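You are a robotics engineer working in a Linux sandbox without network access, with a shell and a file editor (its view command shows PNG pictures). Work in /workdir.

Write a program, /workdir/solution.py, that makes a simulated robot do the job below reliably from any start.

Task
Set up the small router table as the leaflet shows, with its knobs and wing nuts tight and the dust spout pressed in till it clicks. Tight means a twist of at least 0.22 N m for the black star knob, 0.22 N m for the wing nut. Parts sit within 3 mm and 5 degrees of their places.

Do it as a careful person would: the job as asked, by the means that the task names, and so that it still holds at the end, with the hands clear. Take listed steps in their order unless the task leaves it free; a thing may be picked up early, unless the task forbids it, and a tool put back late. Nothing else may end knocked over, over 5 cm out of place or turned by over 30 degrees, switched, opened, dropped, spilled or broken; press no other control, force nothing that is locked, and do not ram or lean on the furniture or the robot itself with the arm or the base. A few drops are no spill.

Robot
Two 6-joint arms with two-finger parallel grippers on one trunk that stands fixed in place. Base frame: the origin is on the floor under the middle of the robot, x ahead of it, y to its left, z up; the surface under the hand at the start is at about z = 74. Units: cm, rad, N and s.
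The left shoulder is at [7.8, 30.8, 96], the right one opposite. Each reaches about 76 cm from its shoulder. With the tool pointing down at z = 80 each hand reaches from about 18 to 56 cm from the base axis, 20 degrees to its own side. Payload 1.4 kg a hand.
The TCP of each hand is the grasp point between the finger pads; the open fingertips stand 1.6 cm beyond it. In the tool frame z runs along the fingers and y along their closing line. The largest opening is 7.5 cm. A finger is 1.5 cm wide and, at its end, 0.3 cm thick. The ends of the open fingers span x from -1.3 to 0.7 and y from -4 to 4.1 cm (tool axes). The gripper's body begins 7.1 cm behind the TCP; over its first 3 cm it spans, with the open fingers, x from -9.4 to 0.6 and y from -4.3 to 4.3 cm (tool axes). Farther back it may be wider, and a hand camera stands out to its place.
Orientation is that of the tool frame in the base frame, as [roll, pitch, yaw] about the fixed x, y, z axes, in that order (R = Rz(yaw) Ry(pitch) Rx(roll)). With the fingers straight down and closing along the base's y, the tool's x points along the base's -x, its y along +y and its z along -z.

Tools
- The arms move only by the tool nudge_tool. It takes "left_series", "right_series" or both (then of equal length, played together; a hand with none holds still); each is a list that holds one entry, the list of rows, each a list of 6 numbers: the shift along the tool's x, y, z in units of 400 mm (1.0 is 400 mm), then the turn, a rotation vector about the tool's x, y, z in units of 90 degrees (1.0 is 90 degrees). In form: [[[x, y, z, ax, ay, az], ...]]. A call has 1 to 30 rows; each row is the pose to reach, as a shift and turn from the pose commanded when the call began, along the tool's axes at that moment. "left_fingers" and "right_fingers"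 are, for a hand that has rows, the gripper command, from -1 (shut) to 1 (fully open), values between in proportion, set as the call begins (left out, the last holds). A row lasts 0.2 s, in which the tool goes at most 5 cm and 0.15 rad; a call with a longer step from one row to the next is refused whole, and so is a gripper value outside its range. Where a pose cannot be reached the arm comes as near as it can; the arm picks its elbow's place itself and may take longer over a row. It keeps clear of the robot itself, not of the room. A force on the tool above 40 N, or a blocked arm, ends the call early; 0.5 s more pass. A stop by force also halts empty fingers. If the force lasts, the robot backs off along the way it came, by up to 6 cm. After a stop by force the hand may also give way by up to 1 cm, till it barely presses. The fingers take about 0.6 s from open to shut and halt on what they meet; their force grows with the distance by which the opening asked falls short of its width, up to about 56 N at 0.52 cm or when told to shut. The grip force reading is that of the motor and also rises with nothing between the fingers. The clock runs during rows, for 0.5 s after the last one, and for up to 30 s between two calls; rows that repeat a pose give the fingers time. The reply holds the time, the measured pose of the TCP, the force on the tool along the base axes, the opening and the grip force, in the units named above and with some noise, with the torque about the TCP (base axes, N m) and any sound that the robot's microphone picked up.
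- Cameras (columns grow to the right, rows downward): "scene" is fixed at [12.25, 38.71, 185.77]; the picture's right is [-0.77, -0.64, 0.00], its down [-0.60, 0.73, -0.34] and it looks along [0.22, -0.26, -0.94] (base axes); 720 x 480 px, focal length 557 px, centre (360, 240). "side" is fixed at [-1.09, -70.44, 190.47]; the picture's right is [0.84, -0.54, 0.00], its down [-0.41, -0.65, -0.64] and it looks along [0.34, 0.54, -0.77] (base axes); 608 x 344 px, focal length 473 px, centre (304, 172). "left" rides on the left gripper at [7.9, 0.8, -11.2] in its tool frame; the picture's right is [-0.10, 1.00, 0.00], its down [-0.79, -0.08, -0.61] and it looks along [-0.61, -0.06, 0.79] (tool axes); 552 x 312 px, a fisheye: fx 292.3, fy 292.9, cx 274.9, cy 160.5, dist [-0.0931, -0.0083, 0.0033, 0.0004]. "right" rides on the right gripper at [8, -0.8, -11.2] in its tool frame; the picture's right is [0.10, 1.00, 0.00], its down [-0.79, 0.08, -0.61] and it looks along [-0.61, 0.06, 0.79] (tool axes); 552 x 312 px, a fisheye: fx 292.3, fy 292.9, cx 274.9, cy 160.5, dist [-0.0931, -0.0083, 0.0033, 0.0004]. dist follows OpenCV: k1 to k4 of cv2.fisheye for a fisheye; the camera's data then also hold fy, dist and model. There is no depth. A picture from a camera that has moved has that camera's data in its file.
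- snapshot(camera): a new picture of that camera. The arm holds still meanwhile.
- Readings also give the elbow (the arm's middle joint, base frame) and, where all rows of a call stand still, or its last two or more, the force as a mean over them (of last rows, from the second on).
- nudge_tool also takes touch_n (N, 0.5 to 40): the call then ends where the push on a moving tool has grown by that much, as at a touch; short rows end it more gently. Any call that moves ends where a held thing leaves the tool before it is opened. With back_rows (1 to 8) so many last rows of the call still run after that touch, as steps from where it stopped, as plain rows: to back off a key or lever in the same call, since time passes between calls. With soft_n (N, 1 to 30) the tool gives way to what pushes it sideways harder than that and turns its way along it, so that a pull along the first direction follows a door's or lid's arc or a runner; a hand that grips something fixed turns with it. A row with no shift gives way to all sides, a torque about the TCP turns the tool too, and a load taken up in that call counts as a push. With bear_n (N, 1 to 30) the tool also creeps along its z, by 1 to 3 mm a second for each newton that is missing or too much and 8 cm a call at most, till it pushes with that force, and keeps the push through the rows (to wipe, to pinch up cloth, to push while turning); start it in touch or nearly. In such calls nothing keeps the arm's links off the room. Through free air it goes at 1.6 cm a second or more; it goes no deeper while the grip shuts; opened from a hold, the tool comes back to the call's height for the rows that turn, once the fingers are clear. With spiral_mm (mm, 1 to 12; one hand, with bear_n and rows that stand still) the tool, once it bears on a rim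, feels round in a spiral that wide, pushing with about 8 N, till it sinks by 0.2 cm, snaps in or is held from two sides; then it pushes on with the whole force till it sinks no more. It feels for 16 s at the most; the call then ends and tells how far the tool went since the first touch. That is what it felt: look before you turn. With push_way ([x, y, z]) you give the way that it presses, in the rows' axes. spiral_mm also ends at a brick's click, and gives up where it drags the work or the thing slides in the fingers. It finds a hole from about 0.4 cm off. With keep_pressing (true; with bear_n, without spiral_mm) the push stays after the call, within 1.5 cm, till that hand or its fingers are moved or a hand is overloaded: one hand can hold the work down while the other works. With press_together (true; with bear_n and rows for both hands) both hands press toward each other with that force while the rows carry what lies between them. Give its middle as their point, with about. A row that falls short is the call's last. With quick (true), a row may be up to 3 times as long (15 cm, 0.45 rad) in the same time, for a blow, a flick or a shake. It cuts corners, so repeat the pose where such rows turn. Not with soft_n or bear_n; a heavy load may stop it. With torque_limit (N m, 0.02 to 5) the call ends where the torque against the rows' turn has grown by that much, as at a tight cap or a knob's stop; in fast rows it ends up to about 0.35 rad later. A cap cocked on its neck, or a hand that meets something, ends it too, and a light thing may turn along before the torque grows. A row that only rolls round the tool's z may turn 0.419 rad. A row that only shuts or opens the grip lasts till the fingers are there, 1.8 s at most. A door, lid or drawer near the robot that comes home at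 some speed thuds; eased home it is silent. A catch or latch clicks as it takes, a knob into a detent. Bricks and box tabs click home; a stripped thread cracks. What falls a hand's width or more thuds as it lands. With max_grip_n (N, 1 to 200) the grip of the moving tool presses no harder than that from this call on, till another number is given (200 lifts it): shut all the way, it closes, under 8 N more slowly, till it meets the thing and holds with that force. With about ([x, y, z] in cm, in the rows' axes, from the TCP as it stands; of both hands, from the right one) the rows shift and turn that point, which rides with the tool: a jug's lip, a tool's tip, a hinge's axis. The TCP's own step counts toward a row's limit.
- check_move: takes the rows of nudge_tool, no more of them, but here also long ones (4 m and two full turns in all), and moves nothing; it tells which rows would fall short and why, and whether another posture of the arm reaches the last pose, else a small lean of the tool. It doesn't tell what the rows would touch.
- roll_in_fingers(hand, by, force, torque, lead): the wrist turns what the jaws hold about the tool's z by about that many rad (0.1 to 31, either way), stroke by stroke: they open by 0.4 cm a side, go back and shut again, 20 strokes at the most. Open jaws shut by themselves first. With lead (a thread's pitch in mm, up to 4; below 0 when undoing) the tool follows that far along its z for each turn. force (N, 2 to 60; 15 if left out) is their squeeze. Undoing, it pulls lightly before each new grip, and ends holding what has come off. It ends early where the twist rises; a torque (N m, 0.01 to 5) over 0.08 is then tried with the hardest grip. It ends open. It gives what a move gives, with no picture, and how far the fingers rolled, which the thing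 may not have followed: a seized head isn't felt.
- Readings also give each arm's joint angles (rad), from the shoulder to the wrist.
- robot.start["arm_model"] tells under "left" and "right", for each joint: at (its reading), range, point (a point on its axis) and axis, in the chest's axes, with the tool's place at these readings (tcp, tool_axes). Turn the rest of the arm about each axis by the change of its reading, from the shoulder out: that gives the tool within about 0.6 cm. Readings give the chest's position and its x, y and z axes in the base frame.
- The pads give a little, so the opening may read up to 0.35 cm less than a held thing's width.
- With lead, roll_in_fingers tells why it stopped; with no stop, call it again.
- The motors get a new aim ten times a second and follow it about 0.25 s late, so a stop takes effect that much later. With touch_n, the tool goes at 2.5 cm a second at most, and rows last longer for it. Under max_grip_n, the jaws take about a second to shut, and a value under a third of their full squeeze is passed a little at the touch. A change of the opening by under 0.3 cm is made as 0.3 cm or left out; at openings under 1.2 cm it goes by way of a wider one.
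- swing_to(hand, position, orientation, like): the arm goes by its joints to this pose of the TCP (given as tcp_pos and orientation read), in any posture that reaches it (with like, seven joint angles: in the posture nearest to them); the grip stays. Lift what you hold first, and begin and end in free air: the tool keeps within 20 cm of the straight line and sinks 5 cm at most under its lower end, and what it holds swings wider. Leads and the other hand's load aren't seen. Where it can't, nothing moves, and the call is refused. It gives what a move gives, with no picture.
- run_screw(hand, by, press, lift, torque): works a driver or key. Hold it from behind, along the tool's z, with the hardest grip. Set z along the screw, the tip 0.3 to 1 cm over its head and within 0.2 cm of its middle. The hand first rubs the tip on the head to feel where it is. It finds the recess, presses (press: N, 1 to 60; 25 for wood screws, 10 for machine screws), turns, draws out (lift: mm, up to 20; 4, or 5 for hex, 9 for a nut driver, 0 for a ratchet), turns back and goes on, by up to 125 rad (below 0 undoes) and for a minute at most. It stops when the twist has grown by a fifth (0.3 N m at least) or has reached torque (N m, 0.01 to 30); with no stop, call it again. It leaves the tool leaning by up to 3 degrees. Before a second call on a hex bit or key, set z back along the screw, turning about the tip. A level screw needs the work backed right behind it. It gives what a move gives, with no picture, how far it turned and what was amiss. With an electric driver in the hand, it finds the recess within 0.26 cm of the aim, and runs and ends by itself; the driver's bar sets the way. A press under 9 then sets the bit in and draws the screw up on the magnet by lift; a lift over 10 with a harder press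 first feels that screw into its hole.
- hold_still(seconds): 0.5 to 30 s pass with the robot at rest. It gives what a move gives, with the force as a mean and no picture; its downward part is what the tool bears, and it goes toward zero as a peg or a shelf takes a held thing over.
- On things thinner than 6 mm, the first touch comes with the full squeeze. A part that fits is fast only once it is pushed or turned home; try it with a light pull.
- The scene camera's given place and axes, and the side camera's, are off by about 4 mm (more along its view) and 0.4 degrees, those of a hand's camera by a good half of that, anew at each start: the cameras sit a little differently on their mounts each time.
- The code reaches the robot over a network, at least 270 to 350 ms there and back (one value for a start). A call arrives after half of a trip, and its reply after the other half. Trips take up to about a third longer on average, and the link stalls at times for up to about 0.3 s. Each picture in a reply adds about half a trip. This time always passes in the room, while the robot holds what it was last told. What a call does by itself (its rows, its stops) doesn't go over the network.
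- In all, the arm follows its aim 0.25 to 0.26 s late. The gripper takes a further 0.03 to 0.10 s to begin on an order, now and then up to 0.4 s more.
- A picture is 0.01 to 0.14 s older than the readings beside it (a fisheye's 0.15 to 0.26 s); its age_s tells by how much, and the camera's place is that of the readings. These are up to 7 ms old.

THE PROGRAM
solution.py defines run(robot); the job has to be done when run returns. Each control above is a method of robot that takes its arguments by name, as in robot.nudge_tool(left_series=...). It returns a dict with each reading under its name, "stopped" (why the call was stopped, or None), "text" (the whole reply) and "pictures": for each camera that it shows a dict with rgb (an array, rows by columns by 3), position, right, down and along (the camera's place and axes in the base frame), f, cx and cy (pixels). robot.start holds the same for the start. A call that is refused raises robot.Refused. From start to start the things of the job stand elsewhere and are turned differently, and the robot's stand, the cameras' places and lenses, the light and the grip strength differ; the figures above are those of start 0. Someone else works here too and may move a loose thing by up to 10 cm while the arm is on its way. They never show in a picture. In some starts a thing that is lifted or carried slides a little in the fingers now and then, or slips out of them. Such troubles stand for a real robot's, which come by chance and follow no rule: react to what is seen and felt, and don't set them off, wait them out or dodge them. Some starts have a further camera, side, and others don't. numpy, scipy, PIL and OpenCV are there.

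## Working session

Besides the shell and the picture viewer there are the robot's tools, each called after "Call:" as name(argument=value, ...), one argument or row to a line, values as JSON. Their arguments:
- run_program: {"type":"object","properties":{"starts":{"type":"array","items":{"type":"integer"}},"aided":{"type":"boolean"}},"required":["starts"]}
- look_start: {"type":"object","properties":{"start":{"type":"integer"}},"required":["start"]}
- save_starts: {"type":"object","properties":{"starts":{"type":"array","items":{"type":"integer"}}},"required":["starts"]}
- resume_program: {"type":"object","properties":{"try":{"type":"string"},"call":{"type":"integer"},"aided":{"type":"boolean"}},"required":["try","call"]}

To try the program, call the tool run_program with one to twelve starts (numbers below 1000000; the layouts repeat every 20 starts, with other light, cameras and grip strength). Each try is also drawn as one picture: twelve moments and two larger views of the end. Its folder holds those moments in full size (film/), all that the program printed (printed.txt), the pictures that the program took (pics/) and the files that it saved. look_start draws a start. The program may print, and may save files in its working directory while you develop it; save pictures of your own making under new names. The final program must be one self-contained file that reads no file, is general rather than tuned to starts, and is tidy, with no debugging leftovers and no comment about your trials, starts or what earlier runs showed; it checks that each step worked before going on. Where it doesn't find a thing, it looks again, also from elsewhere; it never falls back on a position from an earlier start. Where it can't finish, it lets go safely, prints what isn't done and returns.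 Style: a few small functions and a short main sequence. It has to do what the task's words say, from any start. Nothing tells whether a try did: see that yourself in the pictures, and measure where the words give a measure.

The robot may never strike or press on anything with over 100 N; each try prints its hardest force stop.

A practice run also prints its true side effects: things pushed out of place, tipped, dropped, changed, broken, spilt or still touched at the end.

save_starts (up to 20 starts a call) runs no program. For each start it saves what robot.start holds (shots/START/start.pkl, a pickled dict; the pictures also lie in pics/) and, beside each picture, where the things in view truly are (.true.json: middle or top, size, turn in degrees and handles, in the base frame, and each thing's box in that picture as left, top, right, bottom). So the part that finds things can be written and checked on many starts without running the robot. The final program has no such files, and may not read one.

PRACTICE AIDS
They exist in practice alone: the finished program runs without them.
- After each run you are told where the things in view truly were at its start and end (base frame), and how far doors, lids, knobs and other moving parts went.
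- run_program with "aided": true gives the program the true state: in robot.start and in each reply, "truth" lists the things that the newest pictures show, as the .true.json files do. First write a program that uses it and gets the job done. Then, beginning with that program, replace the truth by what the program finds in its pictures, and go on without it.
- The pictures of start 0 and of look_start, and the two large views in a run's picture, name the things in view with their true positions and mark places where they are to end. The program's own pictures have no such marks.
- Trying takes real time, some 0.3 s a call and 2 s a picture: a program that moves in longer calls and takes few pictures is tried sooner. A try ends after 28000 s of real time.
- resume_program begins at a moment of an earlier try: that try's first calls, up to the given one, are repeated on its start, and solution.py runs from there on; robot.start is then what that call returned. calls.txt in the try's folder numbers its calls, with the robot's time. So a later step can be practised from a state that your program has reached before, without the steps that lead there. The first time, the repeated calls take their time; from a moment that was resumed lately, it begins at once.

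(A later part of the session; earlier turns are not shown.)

```bash
cd /workdir && cat src/h_plan.py src/i_see.py
```

```text
# ---------------------------------------------------------------- planning

LEAD = 1.8  # how much wider than a grip the fingers open
PLUMB = unit(np.array([-4.4, 0, -24]))  # the way from the TCP to the wrist, in the hand's frame


def gaps_to(things, points, radii=0):
    return np.min([thing.gaps(points, radii) for thing in things], 0)


def clearances(arm, q, balls, things):
    """For each posture, the least gap from the arm and its balls to the things, and that to the bench."""
    _, elbow, wrist, hand = (arm.base() @ T for T in links(q + arm.error[:6]))
    points = np.concatenate([at(hand, balls[:, :3]), at(wrist, [[0, 0, 0]]), at(elbow, [[0, 0, 11], [0, 0, 18]])], -2)
    radii = np.r_[balls[:, 3], 4, 4, 4]
    return gaps_to(things, points, radii).min(-1), (points[..., 2] - radii).min(-1) - BENCH


def strain(q):
    """How awkward postures are: near the joints' ends or near full stretch."""
    room = np.minimum(q - LOW, HIGH - q)
    return np.where(room.min(-1) < .025, np.inf, (60 * (.12 - room).clip(0) ** 2).sum(-1) + 4 * (.75 - q[..., 2]).clip(0) ** 2)


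def grasps(part):
    """The hand's poses in the part's frame, with their widths and costs."""
    found = []
    for *middle, way, width, cost in part.kind.grips:
        for flip in (0, pi)[:1 + (len(part.kind.spins) == 1)]:
            G = shift(*middle) @ turn(Z, way - pi / 2 + flip) @ DOWN @ turn(Y, np.arange(-35, 35) * .09) @ shift(.25, 0, -.9)
            balls = gripper_balls(width + .6)
            gaps = Thing(part.name, np.eye(4)).gaps(at(G, balls[:, :3]), balls[:, 3])
            found += [(g, width, cost) for g in G[gaps.min(1) > 0]]
    return [np.array(column) for column in zip(*found)]


def hands_at(part, T, G):
    """The hand's poses for grasps G of the part at T, raised till the fingertips clear what it rests on."""
    hands = T @ G
    tips = at(hands, [[-1.2, 0, 1.6], [.7, 0, 1.6]])[..., 2].min(-1)
    return shift(z=(part.body.floor(T) + .12 - tips).clip(0)) @ hands


def grasp_costs(arm, part, poses, things, choice, rise=0):
    """The cost of each grasp, by pose, by spin of the part and by grasp. With rise, the part must come down so far."""
    G, widths, poor = choice
    poses = poses[:, None] @ part.kind.spins
    up = np.einsum('psi,gij->psgj', poses[..., 2, :3], G[:, :3, :3])
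    costs, lean = np.full(up.shape[:3], np.inf), np.arccos((up @ PLUMB).clip(-1, 1))
    p, s, g = np.nonzero((lean < (part.kind.lean if rise else 1.1)) & (abs(up[..., 1]) < .55))
    hands = hands_at(part, poses[p, s], G[g])
    q = arm.solve(hands)
    cost = strain(q) + poor[g] + lean[p, s, g] ** 2 * (12 if rise else 1) + 3 * up[p, s, g, 1] ** 2
    cost += strain(arm.solve(shift(z=rise) @ hands @ shift(z=-4))) + strain(arm.solve(shift(z=rise + 2) @ hands @ shift(z=-1)))
    cost += .3 * (q[:, 5] + .2).clip(0) * (rise and part.name in THREADS)
    for width in set(widths):
        chosen = np.isfinite(cost) & (widths[g] == width)
        if chosen.any():
            balls = gripper_balls(min(width + LEAD * .7, 7.5))
            gap, bench = clearances(arm, q[chosen], np.vstack([balls, balls[24:] - [0, 0, 4, 0]]), things)
            cost[chosen] += np.where((gap < 0) | (bench < -.3), np.inf, (1 - gap).clip(0) ** 2 + 5 * (-bench).clip(0))
    costs[p, s, g] = cost
    return costs


def stages(shop, part, things):
    """Free poses on the bench where the part may be put down: in reach of the left arm, of both arms, and of the right one."""
    lying = np.vstack([part.kind.lying(rest, pi / 8) for rest in part.kind.rests[:min(part.kind.usual, 2)]])
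    spots = plane(shop.bench.min(0), shop.bench.max(0), BENCH + 1, 2.5).reshape(-1, 3)
    spots = spots[(gaps_to(things, spots) > 2.5) & (inside(shop.bench, spots) > 3.5) & (spots[:, 0] < 62)]
    poses = part.body.on_bench(shift(*np.moveaxis(spots[:, None] - part.body.middle(lying), -1, 0)) @ lying)
    points = at(poses, part.body.edges[::len(part.body.edges) // 30, :3])
    room = np.minimum(gaps_to(things, points), inside(shop.bench, points) - 1).min(2)
    left, right = ((abs(arm.distance(spots) - 40) - 6).clip(0) for arm in shop.arms)
    chosen = [np.zeros((0, 4, 4))]
    for far in (left, np.maximum(left, right)) * 6 + (right,) * 2:
        best = (room.max(1) - .04 * far ** 2 - 99 * (room.max(1) < 1.5)).argmax()
        chosen.append(poses[best][room[best] > 1.5])
        room[norm(spots - spots[best], axis=1) < 4] = 0
    return np.vstack(chosen)


def first_leg(shop, part, goal, keep_off=(), ignored=()):
    """The cheapest way to the goal, by the bench if need be; without a goal, to any free spot. Gives the first arm,
    its grasp, the width, where the part goes and whether that is the goal; or None."""
    things, choice = shop.others(part, *ignored), grasps(part)
    poses = np.array([part.T, *stages(shop, part, things + list(keep_off))])
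    costs = np.array([grasp_costs(arm, part, poses, things, choice) for arm in shop.arms])
    left = np.zeros(len(poses))
    if goal is not None:
        final = grasp_costs(shop.arms[0], part, goal[None], things, choice, part.kind.travel)
        costs, poses = np.concatenate([costs, [final, final + np.inf]], 1), np.vstack([poses, [goal]])
        left = np.r_[left + np.inf, 0]
    best = costs.min(2)
    for _ in range(4):
        onward = best + left[:, None] + 1.5
        left = np.minimum(left, (best + onward[:, 1:].min(1, initial=np.inf, keepdims=True)).min((0, 2)))
    total = best[:, :1] + onward[:, 1:]
    if np.isinf(total.min(initial=np.inf)):
        log('plan', part.name, 'NONE', part.middle(), 'take', best[:, 0].min(1), 'goal', best[0, -1].min(), len(poses))  #dev
        globals()['DBG'] = poses, best, left  #dev
        return None
    a, stage, g = np.unravel_index(total.argmin(), total.shape)
    take, put = part.kind.spins[costs[a, [0, stage + 1], :, g].argmin(1)]
    log('plan', part.name, part.middle()[:2], len(poses), 'cost', total.min().round(1), shop.arms[a].name, 'first', best[a, 0, g].round(1), 'to', 'goal' if goal is not None and stage == len(poses) - 2 else poses[stage + 1][:2, 3], best[a, stage + 1, g].round(1), 'lean', *(np.degrees(np.arccos(-(T @ choice[0][g])[2, 2])).round() for T in (part.T @ take, poses[stage + 1] @ put)))  #dev
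    return shop.arms[a], take @ choice[0][g], choice[1][g], poses[stage + 1] @ put @ inv(take), goal is not None and stage == len(poses) - 2


def curve(knots, t):
    return np.c_[(1 - t) ** 3, 3 * t * (1 - t) ** 2, 3 * t * t * (1 - t), t ** 3] @ knots


def route(shop, arm, end):
    """Joint angles along a short way to the end that keeps the hand, and what it holds, clear of the things."""
    start, rng, balls = arm.angles(), np.random.default_rng(0), gripper_balls(arm.width)
    if arm.held:
        outline = at(arm.held.T, arm.held.body.edges[::9, :3])
        balls = np.vstack([balls, np.c_[outline, np.full(len(outline), .1)]])
    knots = np.tile([start, start, end, end], (70, 1, 1))
    knots[:, 1:3] += np.array([[1], [-1]]) * (end - start) * rng.uniform(0, .4, (70, 2, 1)) ** 1.5
    knots[1:, 1:3, 1:4] += rng.uniform(0, 1, (69, 2, 1)) * (rng.normal([.1, 1.2, 1.1], .25, (69, 2, 3)) - knots[1:, 1:3, 1:4])
    for spread in (.15, .1, .1, .05, .05):
        knots[:, 1:3] = knots[:, 1:3].clip(LOW + .05, HIGH - .05)
        paths = curve(knots, np.r_[0, eased(11)])
        gaps = np.minimum(*clearances(arm, paths, balls, shop.things))
        lengths = norm(np.diff(paths, axis=1) * [45, 45, 35, 25, 25, 25], axis=2).sum(1)
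        costs = lengths + 10 * ((3.5 - gaps).clip(0) ** 2).sum(1) + 300 * (.8 - gaps).clip(0).sum(1)
        if arm.held:
            costs += 5 * (3 - inside(shop.bench, (arm.foot @ links(paths)[3])[..., :3, 3])).clip(0).sum(1)
        best = costs.argmin()
        chosen, gaps, length = knots[best].copy(), gaps[best], lengths[best]
        if gaps[3:-3].min() > 2.5 and not arm.held:
            break
        knots[:] = chosen
        knots[1:, 1:3] += rng.normal(0, spread, (69, 2, 6))
    log('route', arm.name, (arm.foot @ links(end)[3])[:3, 3], 'len', length.round(), 'gap', gaps[[0, -1]], gaps[1:-1].min().round(1))  #dev
    if gaps.min() < min(0, gaps[0] - .2) or np.minimum(end - LOW, HIGH - end).min() < -.03:
        raise Trouble(f'there is no free way for the {arm.name} arm')
    return curve(chosen, eased(length / 4.5))


def park(shop, arm):
    q = np.array([np.sign(arm.foot[1, 3]) * 1.4, .1, 1.55, 1.4, 0, 0])
    if abs(arm.angles() - q).max() > .2:
        arm.follow(route(shop, arm, q))


def travel(shop, arm, T, opening=None):
    """Takes the hand to T, with the other arm out of the way."""
    park(shop, shop.arms[arm is shop.arms[0]])
    arm.width = opening or arm.width
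    arm.follow(route(shop, arm, arm.solve(T)), opening=opening and min(opening, 7.5))


def viewpoint(shop, arm, point, roll=0, lean=0, distance=7):
    """A pose of the hand from which its camera sees the point well, as near as may be to the one asked for."""
    rolls, leans, far = (grid.ravel() for grid in np.meshgrid(np.arange(-4, 5) * .4, np.arange(-1, 7) * .18, distance + np.arange(9) * 3))
    bearing = np.arctan2(*(point - arm.foot[:3, 3])[1::-1])
    hands = shift(*point) @ turn(Z, bearing) @ turn(Y, -leans) @ DOWN @ turn(Z, rolls) @ shift(.3 * far, 0, -far)
    q, eyes = arm.solve(hands), (hands @ arm.mount)[:, :3, 3]
    cost = strain(q) + (rolls - roll) ** 2 + (leans - lean) ** 2 + far / 10
    cost += (3 - np.minimum(*clearances(arm, q, gripper_balls(7.5), shop.things))).clip(0) ** 2 * 3
    for thing in shop.named('table', 'leaflet', 'fence'):
        if thing.gaps(point) > .3:
            cost += 5 * thing.body.hides(at(inv(thing.T), point), at(inv(thing.T), eyes), -.3)
    return hands[cost.argmin()]


# ---------------------------------------------------------------- keeping track of the things

SURE = .45  # the score of a thing that was seen clearly


def note(shop, view, area, below=2):
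    """Replaces the parts in an area that the view should show, if their score is below this, by those it does show."""
    for thing in shop.named('table', 'leaflet'):
        view.blank(thing.body, thing.T)
    for part in shop.loose():
        if part.score < below and inside(area, part.middle()) > 0 and view.shows(at(part.T, part.body.edges[:, :3])).mean() > .8:
            shop.things.remove(part)
    for part in shop.loose():
        view.blank(part.body, part.T)
    names = [name for name, _ in shop.steps] + ['rack']
    found = [thing for thing in find(view, names, area) if thing.score > SURE]
    for _ in range(2):
        for thing in found:
            if thing.name != 'rack' or not shop.named('rack'):
                shop.things.append(thing)
            view.blank(thing.body, thing.T)
            log('   noted', thing.name, thing.middle(), round(thing.score, 2), np.array(thing.dev), off(thing.name, thing.T))  #dev
        found = find(view, shop.lacking(), area)


def place_table(shop, view, camera):
    """Finds the table in a fixed camera's view; the first time, the view is set right by it."""
    for seen in find(view, ['table'], shop.bench):
        if shop.table is None:
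            shop.table = Thing('table', level(seen.T, shift(z=TOP)))
            shop.things.append(shop.table)
        T = min(level(seen.T, shop.table.T) @ turn(Z, [0, pi]), key=lambda T: norm(between(T, shop.table.T)[3:]))
        log('table seen', camera, seen.score, between(shop.table.T, T))  #dev
        if camera not in shop.cameras:
            seen = refine(view, shop.table.body, T, within(2, 2, .6, .007, .007, .1))[0]
            view.T = shop.cameras[camera] = shop.table.T @ inv(seen) @ view.T
        elif camera == next(iter(shop.cameras)) and norm(between(T, shop.table.T) * [1, 1, 1, 0, 0, 15]) > .7:
            shop.table.T = T


def survey(shop):
    """Looks over the bench with the fixed cameras."""
    for arm in shop.arms:
        park(shop, arm)
    for camera, below in (('scene', 2), ('side', SURE)):
        if camera in shop.robot.start['pictures']:
            view = View(shop.robot.snapshot(camera=camera)['pictures'][camera])
            view.T = shop.cameras.get(camera, view.T)
            shop.bench = bench_outline(view) if shop.bench is None else shop.bench
            place_table(shop, view, camera)
            if not shop.named('leaflet'):
                shop.things += find(view, ['leaflet'], shop.bench)
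            if camera in shop.cameras:
                note(shop, view, work_area(shop), below)
    if shop.table is None:
        raise Trouble('the router table is not to be seen')


def work_area(shop):
    """The part of the bench that belongs to this job."""
    near = oblong(0, 100, *(shop.table.T[1, 3] + [-70, 58]))
    return cv2.intersectConvexConvex(shop.bench.astype('f4'), near.astype('f4'))[1][:, 0]


def sight_table(shop, arm, view, doubt=.1):
    """Places the table in the view, and learns from it; it may have moved by doubt. Gives its pose, or None."""
    table, cover = shop.table, shop.cover(shop.table)
    slant = np.diag(inv(arm.known))[3] ** .5
    for start in (table.T, None)[slant > .012 or doubt > .2:]:
        start = jiggle(view, table.body, table.T, np.r_[[.6] * 3, [max(slant, .012)] * 3], cover) if start is None else start
        seen, share, trust = refine(view, table.body, start, within(1, 1, 1, .05, .05, .05), cover)
        log('table', arm.name, 'share', round(share, 2), 'sd', np.diag(inv(trust)) ** .5 * [10, 10, 10, 1e3, 1e3, 1e3])  #dev
        shot('table', view, table, seen)  #dev
        if share > .55:
            seen = arm.learn(view, seen, trust, table.T, [doubt, doubt, .01, 0, 0, doubt / 15])
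            table.T = level(seen, table.T) if doubt else table.T
            return seen


def look_at_table(shop, arm, doubt, *posture):
    middle = shop.table.T[:3, 3]
    travel(shop, arm, viewpoint(shop, arm, middle + unit(arm.foot[:3, 3] - middle) * [4, 4, 0], *posture), 7.5)
    return sight_table(shop, arm, arm.look(), doubt) is not None


def calibrate(shop, arm):
    """Learns the arm's errors from looking at the table in several postures."""
    postures = (0, 0, 10), (1.2, 0, 8), (1.2, .5, 8), (0, .55, 6), (-1.2, .5, 8), (-1.2, 0, 8)
    if sum(look_at_table(shop, arm, 0, *posture) for posture in postures) < 2:
        raise Trouble(f'the {arm.name} camera does not find the table')


def look_at(shop, point, radius, distance):
    arm = shop.nearest(point)
    travel(shop, arm, viewpoint(shop, arm, point, distance=distance), 7.5)
    note(shop, arm.look(), cv2.intersectConvexConvex(work_area(shop), ring(radius, *point[:2]).astype('f4'))[1][:, 0])


def examine(shop, part):
    """Looks at a part from close by. Gives it as it is seen now, or None."""
    point, size = part.middle(), norm(np.ptp(part.body.edges[:, :3], axis=0))
    log('examine', part.name, point)  #dev
    shop.things.remove(part)
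    shop.things.append(Thing(part.name, part.T, -1))
    look_at(shop, point, 10, 4 + size / 2.5)
    shop.things = [thing for thing in shop.things if thing.score >= 0]
    near = [thing for thing in shop.named(part.name) if norm(thing.middle() - point) < 11]
    return min(near, key=lambda thing: norm(thing.middle() - point), default=None)


def take_stock(shop, names):
    """Checks the doubtful parts, then goes over the bench with the hands' cameras while one of these is lacking."""
    for part in shop.loose():
        if part.score < SURE and part in shop.things:
            examine(shop, part)
    area = work_area(shop)
    points = plane(area.min(0) + 7, area.max(0), BENCH + 1, 13).reshape(-1, 3)
    for point in points[(gaps_to(shop.named('table', 'leaflet'), points) > -4) & (inside(area, points) > 0)]:
        if set(names) & set(shop.lacking()) and shop.nearest(point).distance(point) < 78:
            log('sweep', point, shop.lacking())  #dev
            with suppress(Trouble):
                look_at(shop, point, 15, 12)


def seek(shop, name):
    """A part of this kind, seen from close by."""
    for _ in range(4):
        if not shop.named(name):
            survey(shop)
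            take_stock(shop, [name])
        for part in sorted(shop.named(name), key=lambda part: shop.arms[0].distance(part.middle()))[:1]:
            part = examine(shop, part)
            if part:
                return part
    raise Trouble(f'no {name} is to be found')


def sight_part(shop, arm, part):
    """Places a part on the bench more exactly, from where the hand is."""
    view, cover = arm.look(), shop.cover(part)
    start = jiggle(view, part.body, part.T, [.3, .3, .1, .002, .002, .002], cover)
    seen, share, trust = refine(view, part.body, start, within(.5, .5, .2, .02, .02, .15), cover)
    log('part', part.name, 'share', round(share, 2), 'moved', between(part.T, seen) * [10, 10, 10, 57, 57, 57], 'truth', off(part.name, seen))  #dev
    shot('part', view, part, seen)  #dev
    if share < .25:
        raise Trouble(f'the {part.name} is not where it was')
    rest = min((level(seen, rest) for rest in part.kind.rests), key=lambda T: norm(between(T, seen)[3:]))
    part.T = arm.learn(view, seen, trust, part.body.on_bench(rest), [9, 9, .15, .08, .08, 9])


def sight_held(arm, view):
    """Places the held part in the hand."""
    part, hand = arm.held, arm.hand()
    axes = np.kron(np.eye(2), hand[:3, :3])
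    seen, share, _ = refine(view, part.body, hand @ part.T, axes @ within(.25, .15, .2, .012, .06, .012) @ axes.T, prior=hand @ part.gripped)
    log('held', part.name, 'share', round(share, 2), 'moved', between(part.T, inv(hand) @ seen) * [10, 10, 10, 57, 57, 57], 'truth', off(part.name, seen), 'w', arm.width)  #dev
    shot('held', view, part, seen)  #dev
    if share < .2 or arm.width < .6:
        raise Trouble(f'the {part.name} is not in the hand as it should be')
    part.T = inv(hand) @ seen
```

```bash
cd /workdir && cat src/j_hand.py src/k_job.py
```

```text
# ---------------------------------------------------------------- moving things about

def approach(shop, arm, part, G, width):
    """Puts the open fingers round a part for grasp G, looking at it on the way."""
    travel(shop, arm, hands_at(part, part.T, G) @ shift(z=-4), width + LEAD)
    sight_part(shop, arm, part)
    arm.line(hands_at(part, part.T, G) @ shift(z=-2.2))
    sight_part(shop, arm, part)
    arm.line(hands_at(part, part.T, G), 1)


def back_off(arm, opening):
    arm.grip(opening)
    arm.line(arm.hand() @ shift(z=-4), 1.5)


def pick(shop, arm, part, G, width):
    approach(shop, arm, part, G, width)
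    arm.grip(0)
    log('grip', part.name, arm.width, rd(arm))  #dev
    if abs(arm.width - width) > .55:
        back_off(arm, width + LEAD)
        raise Trouble(f'the fingers missed the {part.name}')
    aimed = between(np.eye(4), inv(arm.hand()) @ part.T @ G)
    part.gripped = part.T = shift(aimed[0], 0, aimed[2]) @ turn(Y, aimed[4]) @ inv(G)
    shop.things.remove(part)
    arm.held, arm.load = part, np.r_[0, 0, part.kind.weight, 0, 0, 0]
    arm.line(shift(z=2) @ arm.hand() @ shift(z=-1), 1.5)
    sight_held(arm, arm.look())


def release(arm):
    part, opening = arm.held, arm.width + 1.3
    part.T, arm.held, arm.load = arm.hand() @ part.T, None, np.zeros(6)
    back_off(arm, opening)


def put(shop, arm, T):
    """Sets the held part down on the bench."""
    part = arm.held
    travel(shop, arm, shift(z=2) @ T @ inv(part.T) @ shift(z=-1))
    sight_held(arm, arm.look())
    arm.line(shift(z=.6) @ T @ inv(part.T), 1.5)
    arm.line(shift(z=-.15) @ T @ inv(part.T), .5)
    shop.things.append(part)
    release(arm)
    part.T = level(part.T, T)


def handhold(part, step):
    """A point on top of the part's bulk; on a long part, near the end that leads in this step."""
    bulk = max(part.body.corners, key=lambda corners: ConvexHull(corners).volume)
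    columns = at(part.T, bulk.mean(0)) + np.arange(17)[:, None, None] * unit(step) + np.arange(5, -1, -.05)[:, None] * Z
    hits = part.gaps(columns) < 0
    column = max(hits.any(1).argmin() - 3, 0)
    return columns[column, hits[column].argmax()]


def best_drag(shop, arm, part):
    """A step along the bench that makes the part easier to take, and the hand's pose for it, from its fingertips."""
    things, outline = shop.others(part), at(part.T, part.body.edges[::5, :3])
    steps = at(turn(Z, np.arange(16) * pi / 8), np.outer([1.5, 3, 5, 7], X))
    room = np.minimum(gaps_to(things, outline + steps[:, :, None]), inside(shop.bench, outline + steps[:, :, None])).min(2)
    steps = steps[np.minimum.accumulate(room, 1) > min(.5, gaps_to(things, outline).min())]
    costs = grasp_costs(arm, part, shift(*steps.T) @ part.T, things, grasps(part)).min((1, 2)).clip(0, 5)
    costs += .3 * (arm.distance(part.middle() + steps) - 46).clip(0) + .05 * norm(steps, axis=1)
    rolls, leans, sides = (grid.ravel() for grid in np.meshgrid(np.arange(-6, 7) * .3, np.arange(-1, 15) * .09, np.arange(-3, 4) * .25))
    tools = turn(Z, np.arctan2(*(part.middle() - arm.foot[:3, 3])[1::-1]) + sides) @ turn(Y, -leans) @ DOWN @ turn(Z, rolls)
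    tips = at(tools, [[-1.2, 0, 1.6], [.7, 0, 1.6]])
    tools = shift(*-tips[np.arange(len(tips)), tips[..., 2].argmin(1)].T) @ tools
    for step in steps[costs.argsort()[:20]]:
        q = arm.solve(shift(*(handhold(part, step) + np.array([0 * step, step, 2 * Z])).T)[:, None] @ tools)
        gap, bench = clearances(arm, q, gripper_balls(0), things)
        cost = (strain(q) + np.where((gap < .2) | (bench < .1), np.inf, (1 - gap).clip(0))).sum(0) + leans ** 2 + sides ** 2 + .1 * rolls ** 2
        if np.isfinite(cost.min()):
            log('drag', part.name, arm.name, step, 'cost', cost.min().round(1), 'roll lean side', np.array([rolls, leans, sides])[:, cost.argmin()], q[0, cost.argmin()])  #dev
            return step, tools[cost.argmin()]
    raise Trouble(f'the {part.name} is out of reach')


def drag(shop, part):
    """Draws a part along the bench, with the fingertips pressed on it."""
    arm, push = shop.nearest(part.middle()), np.r_[0, 0, -3, 0, 0, 0]
    step, tool = best_drag(shop, arm, part)
    travel(shop, arm, shift(*(handhold(part, step) + 2 * Z)) @ tool, .01)
    with suppress(Trouble):
        sight_part(shop, arm, part)
    start = shift(*handhold(part, step)) @ tool
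    arm.line(shift(z=.8) @ start, 1)
    arm.line(start, .5, push=push)
    log('pressed', between(start, arm.hand()) * [10, 10, 10, 1e3, 1e3, 1e3], rd(arm))  #dev
    arm.line(shift(*step) @ start, .8, push=push)
    arm.line(shift(*(step + 2 * Z)) @ start, 1)
    part.T = shift(*step) @ part.T


def carry(shop, part, goal, keep_off=()):
    """Takes the part toward the goal, and leaves it in the left hand once it is held fit to go there. Gives the goal as
    the part is turned. Without a goal, the part goes to a free spot."""
    for _ in range(12):
        leg = first_leg(shop, part, goal, keep_off)
        if leg is None:
            free(shop, part, goal)
        else:
            arm, G, width, target, last = leg
            pick(shop, arm, part, G, width)
            if last:
                return target
            put(shop, arm, target)
        name, part = part.name, examine(shop, part)
        if part is None:
            raise Trouble(f'the {name} is lost from sight')
        if leg and goal is None:
            return None
    raise Trouble(f'the {part.name} did not get where it should')


def free(shop, part, goal):
    """For a part with no way to its goal: moves a neighbour that is in the way, or else drags the part."""
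    near = sorted(set(shop.loose()) - {part}, key=lambda thing: part.gaps(thing.middle(), 20))[:3 * (goal is not None)]
    for count, neighbour in enumerate(near, 1):
        leg = first_leg(shop, part, goal, ignored=near[:count])
        if leg:
            return stow(shop, neighbour, [Thing(part.name, shift(x, y) @ T) for T in (part.T, leg[3]) for x, y in ring(4, n=6)])
    drag(shop, part)


def stow(shop, part, keep_off):
    part = examine(shop, part)
    if part:
        carry(shop, part, None, keep_off)


def hauled(T, studs, steps):
    """The poses that the table goes through as these studs are drawn by these steps; it trails behind."""
    poses = [T @ shift(*0 * studs.T)]
    for _ in range(6):
        arms = (poses[-1][:, :3, :3] @ studs[..., None])[..., 0] * [1, 1, 0]
        angles, pivots = np.cross(arms, steps / 6)[:, 2] / (16 ** 2 + (arms ** 2).sum(1)), poses[-1][:, :3, 3] + arms
        poses.append(shift(*(pivots + steps / 6).T) @ turn(Z, angles) @ shift(*-pivots.T) @ poses[-1])
    return np.stack(poses, 1)


def best_haul(shop):
    """How to draw the table so that the next places come within the left arm's reach: the stud, its step, the table's
    poses and the parts in the way. None if there is no need, or no way."""
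    arm, table, done = shop.arms[0], shop.table, len(STEPS) - len(shop.steps)
    reach = np.array([dict(fence=56, guard=56, block=56).get(name, 49) for name, _ in shop.steps])
    places, soon = [place[:3, 3] for _, place in shop.steps], 4 if done else 1
    if done > 6 or (arm.distance(at(table.T, places)) < reach)[:soon].all():
        return None
    studs = STUDS[[True, True, done < 2, done < 3]]
    k, ways, lengths = (grid.ravel() for grid in np.meshgrid(np.arange(len(studs)), np.arange(36) * pi / 18, np.arange(0, 19, 2)))
    studs, steps = studs[k], lengths[:, None] * turn(Z, ways)[:, :3, 0]
    poses = hauled(table.T, studs, steps)
    rim, beyond = at(poses, table.body.edges[:216:4, :3] - 7.6 * Z), (arm.distance(at(poses[:, -1], places)) - reach + 2).clip(0)
    cost = lengths / 4 + 3 * beyond[:, :soon].sum(1) + .5 * beyond.sum(1) + (arm.distance(at(table.T, studs)) - 52).clip(0)
    cost += (1 - inside(shop.bench, rim[:, -1]).min(1)).clip(0) ** 3 / 4 + 20 * poses[:, -1, 0, 0] ** 2
    blocking = {}
    for thing in shop.others(table):
        gaps = thing.gaps(rim).min(2)
        blocking[thing] = gaps.min(1) < np.minimum(2, gaps[:, 0] - .1)
        cost += blocking[thing] * (5 if thing in shop.loose() else 999)
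    best = cost.argmin()
    log('haul', studs[best], steps[best], 'cost', cost[best].round(1), 'far', beyond[best].round(), 'yaw', np.degrees(between(table.T, poses[best, -1])[5]).round(), 'edge', inside(shop.bench, rim[best, -1]).min().round(1), [t.name for t in blocking if blocking[t][best]])  #dev
    if lengths[best]:
        return studs[best], steps[best], poses[best], [thing for thing in shop.loose() if blocking[thing][best]]


def haul(shop, stud, step):
    """Draws the table by a stud."""
    arm, handle = shop.arms[0], Thing('stud', shift(*at(shop.table.T, stud)))
    choice = grasps(handle)
    costs = grasp_costs(arm, handle, handle.T[None], shop.others(shop.table) + [bare(shop.table, stud)], choice)[0]
    ends = shift(*step) @ handle.T @ handle.kind.spins[:, None] @ choice[0]
    costs += strain(arm.solve(ends))
    if np.isinf(costs.min()):
        raise Trouble('the table cannot be taken hold of')
    spin, g = np.unravel_index(costs.argmin(), costs.shape)
    G = handle.kind.spins[spin] @ choice[0][g]
    travel(shop, arm, hands_at(handle, handle.T, G) @ shift(z=-4), 2.8)
    if sight_table(shop, arm, arm.look(), .3) is None:
        raise Trouble('the table is not where it was')
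    start = hands_at(handle, shift(*at(shop.table.T, stud)), G)
    arm.line(start, 1)
    arm.grip(0)
    log('stud', arm.width)  #dev
    arm.line(shift(*step) @ start, 1, push=np.r_[7 * unit(step), 0, 0, 0])
    log('hauled', between(shift(*step) @ start, arm.hand()) * [10, 10, 10, 1e3, 1e3, 1e3], rd(arm))  #dev
    arm.follow([arm.angles()])
    shop.table.T = hauled(shop.table.T, stud[None], between(start, arm.hand())[None, :3] * [1, 1, 0])[0, -1]
    back_off(arm, 2.8)


def bare(table, stud):
    """The table without this stud."""
    rest = Thing('table', table.T)
    rest.body = Body(1)
    for corners in table.body.corners:
        if norm(corners.mean(0)[:2] - stud[:2]) > .1:
            rest.body.solid(corners)
    return rest


def bring_table(shop):
    """Draws the table nearer if need be, after clearing its way."""
    for _ in range(6):
        plan = best_haul(shop)
        if plan is None:
            return
        stud, step, poses, blocking = plan
        if blocking:
            stow(shop, blocking[0], [Thing('table', T @ shift(x, y)) for T in poses[2::2] for x, y in ring(2, n=4)])
            continue
        haul(shop, stud, step)
        if not look_at_table(shop, shop.arms[0], 1):
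            raise Trouble('the table is not where it should be')


# ---------------------------------------------------------------- fitting the parts

PECKS = np.vstack([np.zeros((2, 2)), ring(.07, n=5), ring(.13, n=8), ring(.2, n=10)])


def hover(shop, arm, place, height):
    """Brings the held part so high above its place. Gives the pose of that place, as the hand's camera has it."""
    for _ in range(2):
        view = arm.look()
        table = sight_table(shop, arm, view)
        sight_held(arm, view)
        if table is None:
            raise Trouble('the table is not where it was')
        arm.line(shift(z=height) @ table @ place @ inv(arm.held.T), 1)
    return table @ place


def height_over(arm, seat):
    return (arm.hand() @ arm.held.T)[2, 3] - seat[2, 3]


def start_on(shop, arm, place):
    """Sets the held part on its studs, its thread or its holes, feeling about if need be. Gives the seat that it found."""
    part, top = arm.held, arm.held.kind.travel
    travel(shop, arm, shift(z=top + 1.3) @ shop.table.T @ place @ inv(part.T))
    for n, aside in enumerate(PECKS):
        if n % 5 == 0:
            arm.line(shift(z=top + .6) @ shop.table.T @ place @ inv(part.T), 1)
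            middle = hover(shop, arm, place, top + .5)
        seat = shift(*aside) @ middle
        arm.line(shift(z=top + .2) @ seat @ inv(part.T), 1)
        arm.line(shift(z=top - .6) @ seat @ inv(part.T), .3)
        log('peck', part.name, n, between(seat, arm.hand() @ part.T) * [10, 10, 10, 1e3, 1e3, 1e3], rd(arm), tru(shop, part.name, place))  #dev
        if thread_takes(arm, seat) if part.name in THREADS else height_over(arm, seat) < top - .35:
            return seat
    raise Trouble(f'the {part.name} does not go in')


def twist(arm, seat, G, start, end, **options):
    """Turns the hand clockwise about a thread's axis; start and end are (angle, height)."""
    angles, heights = np.linspace(start, end, int(abs(end[0] - start[0]) / .12) + 2)[1:].T
    arm.follow(arm.solve(seat @ shift(z=heights) @ turn(Z, -angles) @ G), **options)


def thread_takes(arm, seat):
    """Gives the held part a short turn and a light pull. Tells whether it holds."""
    G, top = inv(arm.held.T), arm.held.kind.travel
    angle = min(.8, 1.9 - arm.q[5])
    twist(arm, seat, G, (0, top - .4), (angle, top - .4))
    low = height_over(arm, seat)
    arm.line(seat @ shift(z=top + .7) @ turn(Z, -angle) @ G, .5)
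    log('pull', low, height_over(arm, seat), rd(arm))  #dev
    if height_over(arm, seat) - low > .4:
        return False
    seat[:] = seat @ turn(Z, -angle)
    return True


def screw_down(arm, seat):
    """Turns the held part clockwise, half a turn at a time, till it is tight."""
    part, width = arm.held, arm.width
    G, lead, height = inv(part.T), THREADS[part.name] / (2 * pi), part.kind.travel
    angle, tight = 0, False
    arm.line(seat @ shift(z=height) @ G, .5)
    while not tight:
        if height < -.25 or abs(arm.width - width) > .5:
            raise Trouble(f'the {part.name} does not get tight')
        if arm.q[5] > 1.4:
            arm.follow([arm.angles()])
            arm.grip(width + 1.6)
            twist(arm, seat, G, (angle, height), (angle - pi, height))
            arm.grip(0)
            angle -= pi
        step = min(1.6 - arm.q[5], max((height - .12) / lead, .3))
        twist(arm, seat, G, (angle, height), (angle + step, height - lead * step))
        angle, height = angle + step, height - lead * step
        tight = arm.reply[arm.name + '_moment'][2] > .36
        log('screw', round(angle, 2), round(height * 10, 2), between(seat @ shift(z=height) @ turn(Z, -angle), arm.hand() @ part.T) * [10, 10, 10, 1e3, 1e3, 1e3], rd(arm))  #dev
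    arm.follow([arm.angles()])


def press_home(arm, seat, forces):
    """Presses the held part down, harder and harder, till it sits, or clicks if it has to."""
    part = arm.held
    for force in forces:
        arm.line(shift(z=-.05) @ seat @ inv(part.T), .5, push=np.r_[0, 0, -force, 0, 0, 0])
        log('press', force, between(seat, arm.hand() @ part.T) * [10, 10, 10, 1e3, 1e3, 1e3], rd(arm))  #dev
        if 'click' in arm.reply['text'] if part.name == 'spout' else height_over(arm, seat) < .12:
            arm.follow([arm.angles()])
            return
    raise Trouble(f'the {part.name} does not go home')


def check(shop, arm, part, place):
    """Sees whether the part sits in its place, and makes it a part of the table."""
    view = arm.look()
    table = sight_table(shop, arm, view)
    table = shop.table.T if table is None else table
    seat = table @ level(inv(table) @ part.T, place)
    seen, share, _ = refine(view, part.body, seat, within(.3, .3, .3, .03, .03, .1), shop.cover(part))
    miss = between(table @ place, seen)
    log('check', part.name, round(share, 2), miss * [10, 10, 10, 57, 57, 57], tru(shop, part.name, place))  #dev
    shot('check', view, part, seen)  #dev
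    if share < .25 or norm(miss[:3]) > .3:
        raise Trouble(f'the {part.name} does not sit in its place')
    fitted = level(inv(table) @ seen, place)
    fitted[:3, 3] = place[:3, 3]
    shop.table.body = shop.table.body.joined(part.body, fitted if part.name in THREADS else place)


def fit(shop):
    """Does the next step."""
    (name, place), arm = shop.steps[0], shop.arms[0]
    bring_table(shop)
    place = inv(shop.table.T) @ carry(shop, seek(shop, name), shop.table.T @ place)
    part = arm.held
    freeze(shop, ('held', place))  #dev
    seat = start_on(shop, arm, place)
    if name in THREADS:
        screw_down(arm, seat)
    else:
        press_home(arm, seat, range(0, 36, 5) if name == 'spout' else (0, 4, 8))
    release(arm)
    check(shop, arm, part, place)


def let_go(shop, arm):
    """Puts down what the hand holds, and draws the hand back."""
    arm.settle()
    part = arm.held
    with suppress(Trouble):
        if part and arm.width > .6:
            arm.line(shift(z=3) @ arm.hand(), 1)
            poses = stages(shop, part, shop.things)
            costs = grasp_costs(arm, part, poses, shop.things, (inv(part.T)[None], np.array([arm.width]), np.zeros(1)))[..., 0]
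            if np.isfinite(costs.min(initial=np.inf)):
                stage, spin = np.unravel_index(costs.argmin(), costs.shape)
                put(shop, arm, poses[stage] @ part.kind.spins[spin])
    arm.held, arm.load = None, np.zeros(6)
    with suppress(Trouble):
        if (arm.hand()[2, 3] < 95):
            back_off(arm, arm.width + 1.5)
    arm.settle()


def persist(shop, step):
    """Does a step; after any trouble it lets go, looks over the bench and tries again."""
    for tries_left in range(5, -1, -1):
        try:
            return step(shop)
        except Trouble as trouble:
            log('TROUBLE', trouble)  #dev
            for arm in shop.arms:
                let_go(shop, arm)
            if not tries_left:
                raise
            survey(shop)


def get_ready(shop):
    for arm in shop.arms:
        arm.settle()
    survey(shop)
    for arm in shop.arms:
        calibrate(shop, arm)
    take_stock(shop, dict(STEPS))
    leftmost = max(at(thing.T, thing.body.edges[:, :3])[:, 1].max() for thing in shop.loose() + [shop.table])
    shop.things.append(Thing('stores', shift(0, leftmost + 5, BENCH)))


def run(robot):
    shop = Shop(robot)
    try:
        persist(shop, get_ready)
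        while shop.steps:
            freeze(shop, len(STEPS) - len(shop.steps))  #dev
            persist(shop, fit)
            shop.steps.pop(0)
    except Trouble as trouble:
        print(f'Stopped, as {trouble}. Not done:', ', '.join(name for name, _ in shop.steps))
    for arm in shop.arms:
        with suppress(Trouble):
            park(shop, arm)
```

```bash
cd /workdir && cat dry.py lib.py build.py dev_head.py main.py e2.py
```

```text
exec(open('lib.py').read())
import types,time,traceback,os
VERB=os.environ.get('V')
def log(*a):
    if VERB and (a[0] in('plan','drag','haul') or VERB=='2'): print('  ',*a)
    if a[0]=='plan': EV.append(a[1][:4]+('!' if isinstance(a[2],str) else a[6][0]+f'{a[5]:.0f}'))
    if a[0]=='drag': EV.append('DRAG')
    if a[0]=='haul': EV.append(f'HAUL{a[2][:2].round()}y{a[8]:.0f}e{a[10]:.0f}{a[11] or ""}')
rd=off=tru=shot=freeze=lambda *a:None
def follow(s,path,push=0,rest=1,opening=None,**o):
    if np.isinf(strain(np.array(path))).any(): EV.append('LIMIT')
    s.q=s.aim=np.array(path[-1]); s.width=opening or s.width; s.reply={'left_moment':[0,0,1],'text':'click'}
Arm.follow=follow; Arm.look=lambda s:None; Arm.settle=lambda s:None
def grip(s,o): s.width=o or W[0]
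Arm.grip=grip; W=[0]
_pick=pick
def pick(shop,arm,part,G,width): W[0]=width; _pick(shop,arm,part,G,width)
sight_part=sight_held=lambda *a:None
sight_table=lambda shop,*a:shop.table.T
def examine(shop,part):
    p=part.middle(); arm=shop.nearest(p); travel(shop,arm,viewpoint(shop,arm,p,distance=4+norm(np.ptp(part.body.edges[:,:3],axis=0))/2.5),7.5); return part
thread_takes=lambda *a:True
def check(shop,arm,part,place): shop.table.body=shop.table.body.joined(part.body,place)
CACHE=pickle.load(open('dry.pkl','rb')) if os.path.exists('dry.pkl') else {}
for st in map(int,sys.argv[1:]):
    S=pickle.load(open(f'shots/{st}/start.pkl','rb')); tr=all_truth(st); EV=[]; t0=time.time()
    shop=Shop(types.SimpleNamespace(start=S))
    if st not in CACHE:
        v=View(S['pictures']['scene']); b=bench_outline(v); L=find(v,['leaflet'],b)[0]; v.blank(L.body,L.T); R=find(v,['rack'],b)
        CACHE[st]=b,L.T,R[0].T if R else None; pickle.dump(CACHE,open('dry.pkl','wb'))
    shop.bench,L,R=CACHE[st]
    shop.things+=[Thing(k,true_pose(k,t)) for k,ts in tr.items() for t in ts if k in HEIGHT or k=='table']+[Thing('leaflet',L)]+([Thing('rack',R)] if R is not None else [])
    shop.table=shop.named('table')[0]
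    shop.things.append(Thing('stores',shift(0,5+max(at(t.T,t.body.edges[:,:3])[:,1].max() for t in shop.loose()),BENCH)))
    if os.environ.get('CACHE'): continue
    try:
        while shop.steps: fit(shop); shop.steps.pop(0)
    except Trouble as e: EV.append(f'TROUBLE {e}')
    print(st,*EV,f'{time.time()-t0:.0f}s',flush=True)
import pickle,json,glob,sys
for _f in sorted(glob.glob('/workdir/src/*.py')): exec(compile(open(_f).read(),_f,'exec'))
from plot import panel,grid
np.set_printoptions(precision=2,suppress=True,linewidth=170)
def things(tr):
    T={}
    for t in (tr['things'] if isinstance(tr,dict) else tr): T.setdefault(t['name'].split()[-1],[]).append(t)
    return T
def overlay(v,items,s=2,crop=None,gamma=1):
    im=cv2.resize((255*(v.rgb[:,:,::-1]/255)**gamma).astype('u1'),None,fx=s,fy=s,interpolation=cv2.INTER_CUBIC)
    m=cv2.resize(v.free.astype("u1"),None,fx=s,fy=s,interpolation=cv2.INTER_NEAREST)
    if crop is None: cv2.drawContours(im,cv2.findContours(m,cv2.RETR_LIST,cv2.CHAIN_APPROX_NONE)[0],-1,(0,200,255),1)
    for i,(b,T) in enumerate(items):
        E=v.edges(b,T,[x for k,x in enumerate(items) if k!=i])
        for u in v.pixel(at(T,E[:,:3])): cv2.circle(im,(int((u[0]+.5)*s*8),int((u[1]+.5)*s*8)),5,[(255,0,255),(255,255,0),(255,0,0),(0,0,255)][i%4],-1,cv2.LINE_AA,3)
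    if crop is not None:
        c,r=crop; u=v.pixel(np.array(c,float)); im=cv2.getRectSubPix(im,(int(2*r*s),int(2*r*s)),(float(u[0]*s),float(u[1]*s)))
    return im
HEIGHT=dict(fence=4.8,riser=1.2,featherboard=1.2,washer=.8,knob=2.6,block=3.6,spout=5.2,guard=3.6,nut=2.2)
def true_pose(kind,t):
    if kind=='table': return shift(*t['centre'][:2],TOP)@turn(Z,np.radians(t['yaw']))
    return shift(*t['centre'])@turn(Z,np.radians(t['yaw']))@turn(X if kind in('guard','nut') else Y,np.radians(t['tilt']))@shift(z=-HEIGHT[kind]/2)
def log(*a): print(*a)
def record(a): pass
def all_truth(st):
    T={}
    for f in glob.glob(f'/workdir/shots/{st}/pics/*.true.json'):
        for t in json.load(open(f))['things']: T[(t['name'],tuple(t['centre']))]=t
    return things(list(T.values()))
"""build.py main.py [run_dir call]  -> dev solution.py"""
import sys,glob,pickle,base64,zlib,json
src=''.join(open(f).read() for f in sorted(glob.glob('src/*.py')))
out=src.replace('def run(robot)','def final_run(robot)')+'\n'+open('dev_head.py').read()
blob=None;call=0
if len(sys.argv)>2:
    call=int(sys.argv[3]); blob=base64.b64encode(zlib.compress(pickle.load(open(f'runs/{sys.argv[2]}/log.pkl','rb'))['states'][call]))
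out+=f'\nBLOB={blob!r}\nBLOB=BLOB and zlib.decompress(base64.b64decode(BLOB)); DEV.calls={call}\n'
LAY={}
for st in range(20):
    T={}
    for f in glob.glob(f'shots/{st}/pics/*.true.json'):
        for t in json.load(open(f))['things']: T[(t['name'],tuple(t['centre']))]={k:t[k] for k in('name','centre','yaw','tilt')}
    LAY[st]=list(T.values())
out+=f'LAY={LAY!r}\n'+open(sys.argv[1]).read()
open('solution.py','w').write(out); compile(out,'solution.py','exec')
import pickle,traceback,base64,zlib,time
np.set_printoptions(precision=2,suppress=True,linewidth=200)
class DEV: out=open('log.txt','w'); calls=0; pics=0; t=0; truth={}; rec=[]; shots=[]; states={}; view=None
def log(*a): print(f'[{DEV.calls} {DEV.t:.0f}]',*a,file=DEV.out,flush=True)
def record(a):
    r=a.reply; DEV.rec.append(dict(call=DEV.calls,h=a.name,q=a.q,aim=a.aim,f=r[a.name+'_wrist_force'],m=r[a.name+'_moment'],w=a.width,t=r['time_s']))
    if 'heard' in r['text'] or 'sound' in r['text'] or 'click' in r['text']: log('SOUND',[(k,v) for k,v in r.items() if k!='text' and isinstance(v,str)])
HEIGHT=dict(fence=4.8,riser=1.2,featherboard=1.2,washer=.8,knob=2.6,block=3.6,spout=5.2,guard=3.6,nut=2.2)
def things(tr):
    T={}
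    for t in (tr['things'] if isinstance(tr,dict) else tr): T.setdefault(t['name'].split()[-1],[]).append(t)
    return T
def true_pose(kind,t):
    if kind=='table': return shift(*t['centre'][:2],TOP)@turn(Z,np.radians(t['yaw']))
    if kind=='leaflet': return shift(*t['centre'][:2],BENCH)@turn(Z,np.radians(t['yaw']))
    return shift(*t['centre'])@turn(Z,np.radians(t['yaw']))@turn(X if kind in('guard','nut') else Y,np.radians(t['tilt']))@shift(z=-HEIGHT[kind]/2)
def off(name,T):
    if name not in DEV.truth or name not in HEIGHT: return None
    c=at(T,[0,0,HEIGHT[name]/2]); t=min(DEV.truth[name],key=lambda t:norm(c-t['centre']))
    return f"{(c-t['centre'])*10} tilt {np.degrees(np.arccos(T[2,2].clip(-1,1))):.1f}/{t['tilt']} yaw {np.degrees(np.arctan2(T[1,0],T[0,0])):.1f}/{t['yaw']}"
def shot(tag,view,thing,T):
    DEV.shots.append(dict(tag=tag,call=DEV.calls,name=thing.name,T=T,cam=view.T,free=np.packbits(view.free),truth=DEV.truth,body=thing.body.__dict__ if thing.name=='table' else None))
class Proxy:
    Refused=Exception
    def __init__(s,r): s.r=r; s.start=r.start; s.Refused=r.Refused; DEV.truth=things(r.start.get('truth',[]))
    def __getattr__(s,k):
        def f(**kw):
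            DEV.calls+=1; r=getattr(s.r,k)(**kw); DEV.t=r.get('time_s',DEV.t)
            if k=='snapshot': DEV.truth=things(r.get('truth',[]))
            return r
        return f
def freeze(shop,extra=None):
    ar=[{k:v for k,v in a.__dict__.items() if k not in('robot','reply','held')} for a in shop.arms]
    th=lambda t:None if t is None else {k:(v.__dict__ if k=='body' else v) for k,v in t.__dict__.items() if k!='kind' and (k!='body' or t.name=='table')}
    DEV.states[DEV.calls]=pickle.dumps(dict(arms=ar,held=[th(a.held) for a in shop.arms],things=[th(t) for t in shop.things],rest={k:v for k,v in shop.__dict__.items() if k not in('robot','arms','things','table')},extra=extra)); log('STATE',extra if isinstance(extra,(int,str)) else extra and extra[0])
def thaw(robot,blob):
    S=pickle.loads(blob); shop=Shop.__new__(Shop); shop.robot=robot; shop.__dict__.update(S['rest'])
    def th(d):
        if d is None: return None
        t=Thing(d['name'],d['T']); t.__dict__.update({k:v for k,v in d.items() if k!='body'})
        if 'body' in d: t.body=Body(1); t.body.__dict__.update(d['body'])
        return t
    shop.things=[th(d) for d in S['things']]; shop.table=[t for t in shop.things if t.name=='table'][0]; shop.arms=[]
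    for d,h in zip(S['arms'],S['held']):
        a=Arm.__new__(Arm); a.__dict__.update(d); a.robot=robot; a.held=th(h); shop.arms.append(a)
    return shop,S['extra']
def run(robot):
    t0=time.time()
    try: work(Proxy(robot))
    except Exception: log(traceback.format_exc())
    finally: log('END real',round(time.time()-t0),'cpu',round(time.process_time())); pickle.dump(dict(rec=DEV.rec,shots=DEV.shots,states=DEV.states),open('log.pkl','wb'))
def refresh(shop):
    for name,ts in DEV.truth.items():
        if name not in HEIGHT: continue
        mine=[t for t in shop.things if t.name==name]
        c=lambda m:at(m.T,[0,0,HEIGHT[name]/2])
        new=[t for t in ts if t['centre'][2]<80 and min([norm(c(m)-t['centre']) for m in mine]+[9])>1]
        old=[m for m in mine if min(norm(c(m)-t['centre']) for t in ts)>1]
        for t in new:
            if old: m=min(old,key=lambda m:norm(c(m)-t['centre'])); m.T=true_pose(name,t); log('refresh',name,t['centre'])
def fetch(shop,name,place):
    for _ in range(3):
        part=min([t for t in shop.things if t.name==name],key=lambda t:t.T[0,3])
        try: return part,bring(shop,part,place)
        except Trouble as e: log('TROUBLE',e); shop.robot.snapshot(camera='scene'); refresh(shop)
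    raise Trouble('fetch')
def rd(a): return f"F {a.reply[a.name+'_wrist_force']} M {a.reply[a.name+'_moment']} w {a.width} lag {(a.aim-a.q)*1e3}"
def tru(shop,name): 
    shop.robot.snapshot(camera='left'); return [(t['centre'],t['yaw'],t['tilt']) for t in DEV.truth.get(name,[])+DEV.truth.get('table',[]) if t['centre'][2]>79]
def seed(robot):
    shop=Shop(robot); tb=DEV.truth['table'][0]['centre']
    st=[k for k,v in LAY.items() if things(v)['table'][0]['centre']==tb][0]; tr=things(LAY[st]); DEV.st=st
    shop.things+=[Thing(k,true_pose(k,t)) for k,ts in tr.items() for t in ts if k in KINDS or k in('table','leaflet')]
    shop.table=[t for t in shop.things if t.name=='table'][0]
    if 'leaflet' not in tr: shop.things.append(Thing('leaflet',shift(64.3+5*np.ceil((tb[0]+24-64.3)/5),tb[1]-1,BENCH)@turn(Z,-pi/2)))
    shop.spots=[(x,y) for x in (32,38,44,50) for y in range(-18,66,6)]
    return shop
def work(robot):
    shop=seed(robot); L,R=shop.arms
    for a in shop.arms: a.settle()
    park(shop,R); calibrate(shop,L); park(shop,L); calibrate(shop,R)
    for k,(name,place) in enumerate(STEPS):
        freeze(shop,k)
        part=min([t for t in shop.things if t.name==name],key=lambda t:t.T[0,3])
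        place=bring(shop,part,place); tr=part.kind.travel
        home=hover(shop,L,place,tr+.5); freeze(shop,('hover',k,place,home))
        ok=False; rng=np.random.default_rng(0)
        for n in range(12):
            d=np.r_[rng.normal(0,.06,2)*(n>2),0]
            L.line(shift(*d)@shift(z=tr+.2)@home,1); L.line(shift(*d)@shift(z=tr-.6)@home,.3)
            e=between(home@part.T,L.hand()@part.T); log('peck',name,n,e*[10,10,10,1e3,1e3,1e3],L.reply['left_wrist_force'])
            if e[2]<tr-.35: ok=True; break
        if not ok or name in('knob',): 
            v=L.look(); sight_held(shop,L,v); return
        L.line(shift(z=-.1)@home,.5); log('seat',between(home@part.T,L.hand()@part.T)*[10,10,10,1e3,1e3,1e3],L.reply['left_wrist_force'])
        release(shop,L); v=L.look(); log('placed',off(name,shop.table.T@place)); shop.table.body=shop.table.body.joined(part.body,place); shot('table',v,shop.table,sight_table(shop,L,v,.1))
def work(robot):
    shop,(_,k,place,home,z,a,b)=thaw(robot,BLOB); L,R=shop.arms; part=L.held; name=part.name
    P=home@part.T; G=inv(part.T)
    H=lambda z,a:P@shift(z=z)@turn(Z,-a)@G
    E=lambda:inv(P)@L.hand()@part.T
    A=lambda e:-np.arctan2(e[1,0],e[0,0])
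    now=lambda:(lambda e:f"{e[:3,3]*10} a {A(e):.3f}")(E())
    def sweep(z0,z1,a0,a1,push=0,rate=.135,**o):
        t=np.linspace(0,1,int(abs(a1-a0)/rate)+2)[1:]; L.follow(L.solve(H(z0+(z1-z0)*t,a0+(a1-a0)*t)),push=np.r_[0,0,-push,0,0,0],**o)
    c=b; z=.05; over=0
    for n in range(70):
        if c>.3: L.send([L.q]); L.grip(5.1); sweep(z,z,c,c-pi); c-=pi; L.grip(0); log('regrip')
        d=.06 if n>5 else .11; sweep(z,z,c,c+d); c+=d; lag=(L.aim-L.q)[5]
        log('more',round(c,2),now(),L.reply['left_moment'][2],round(lag*1e3),L.width,tru(shop,name) if lag>.04 else '')
        over+=lag>.05
        if over>8: break
```

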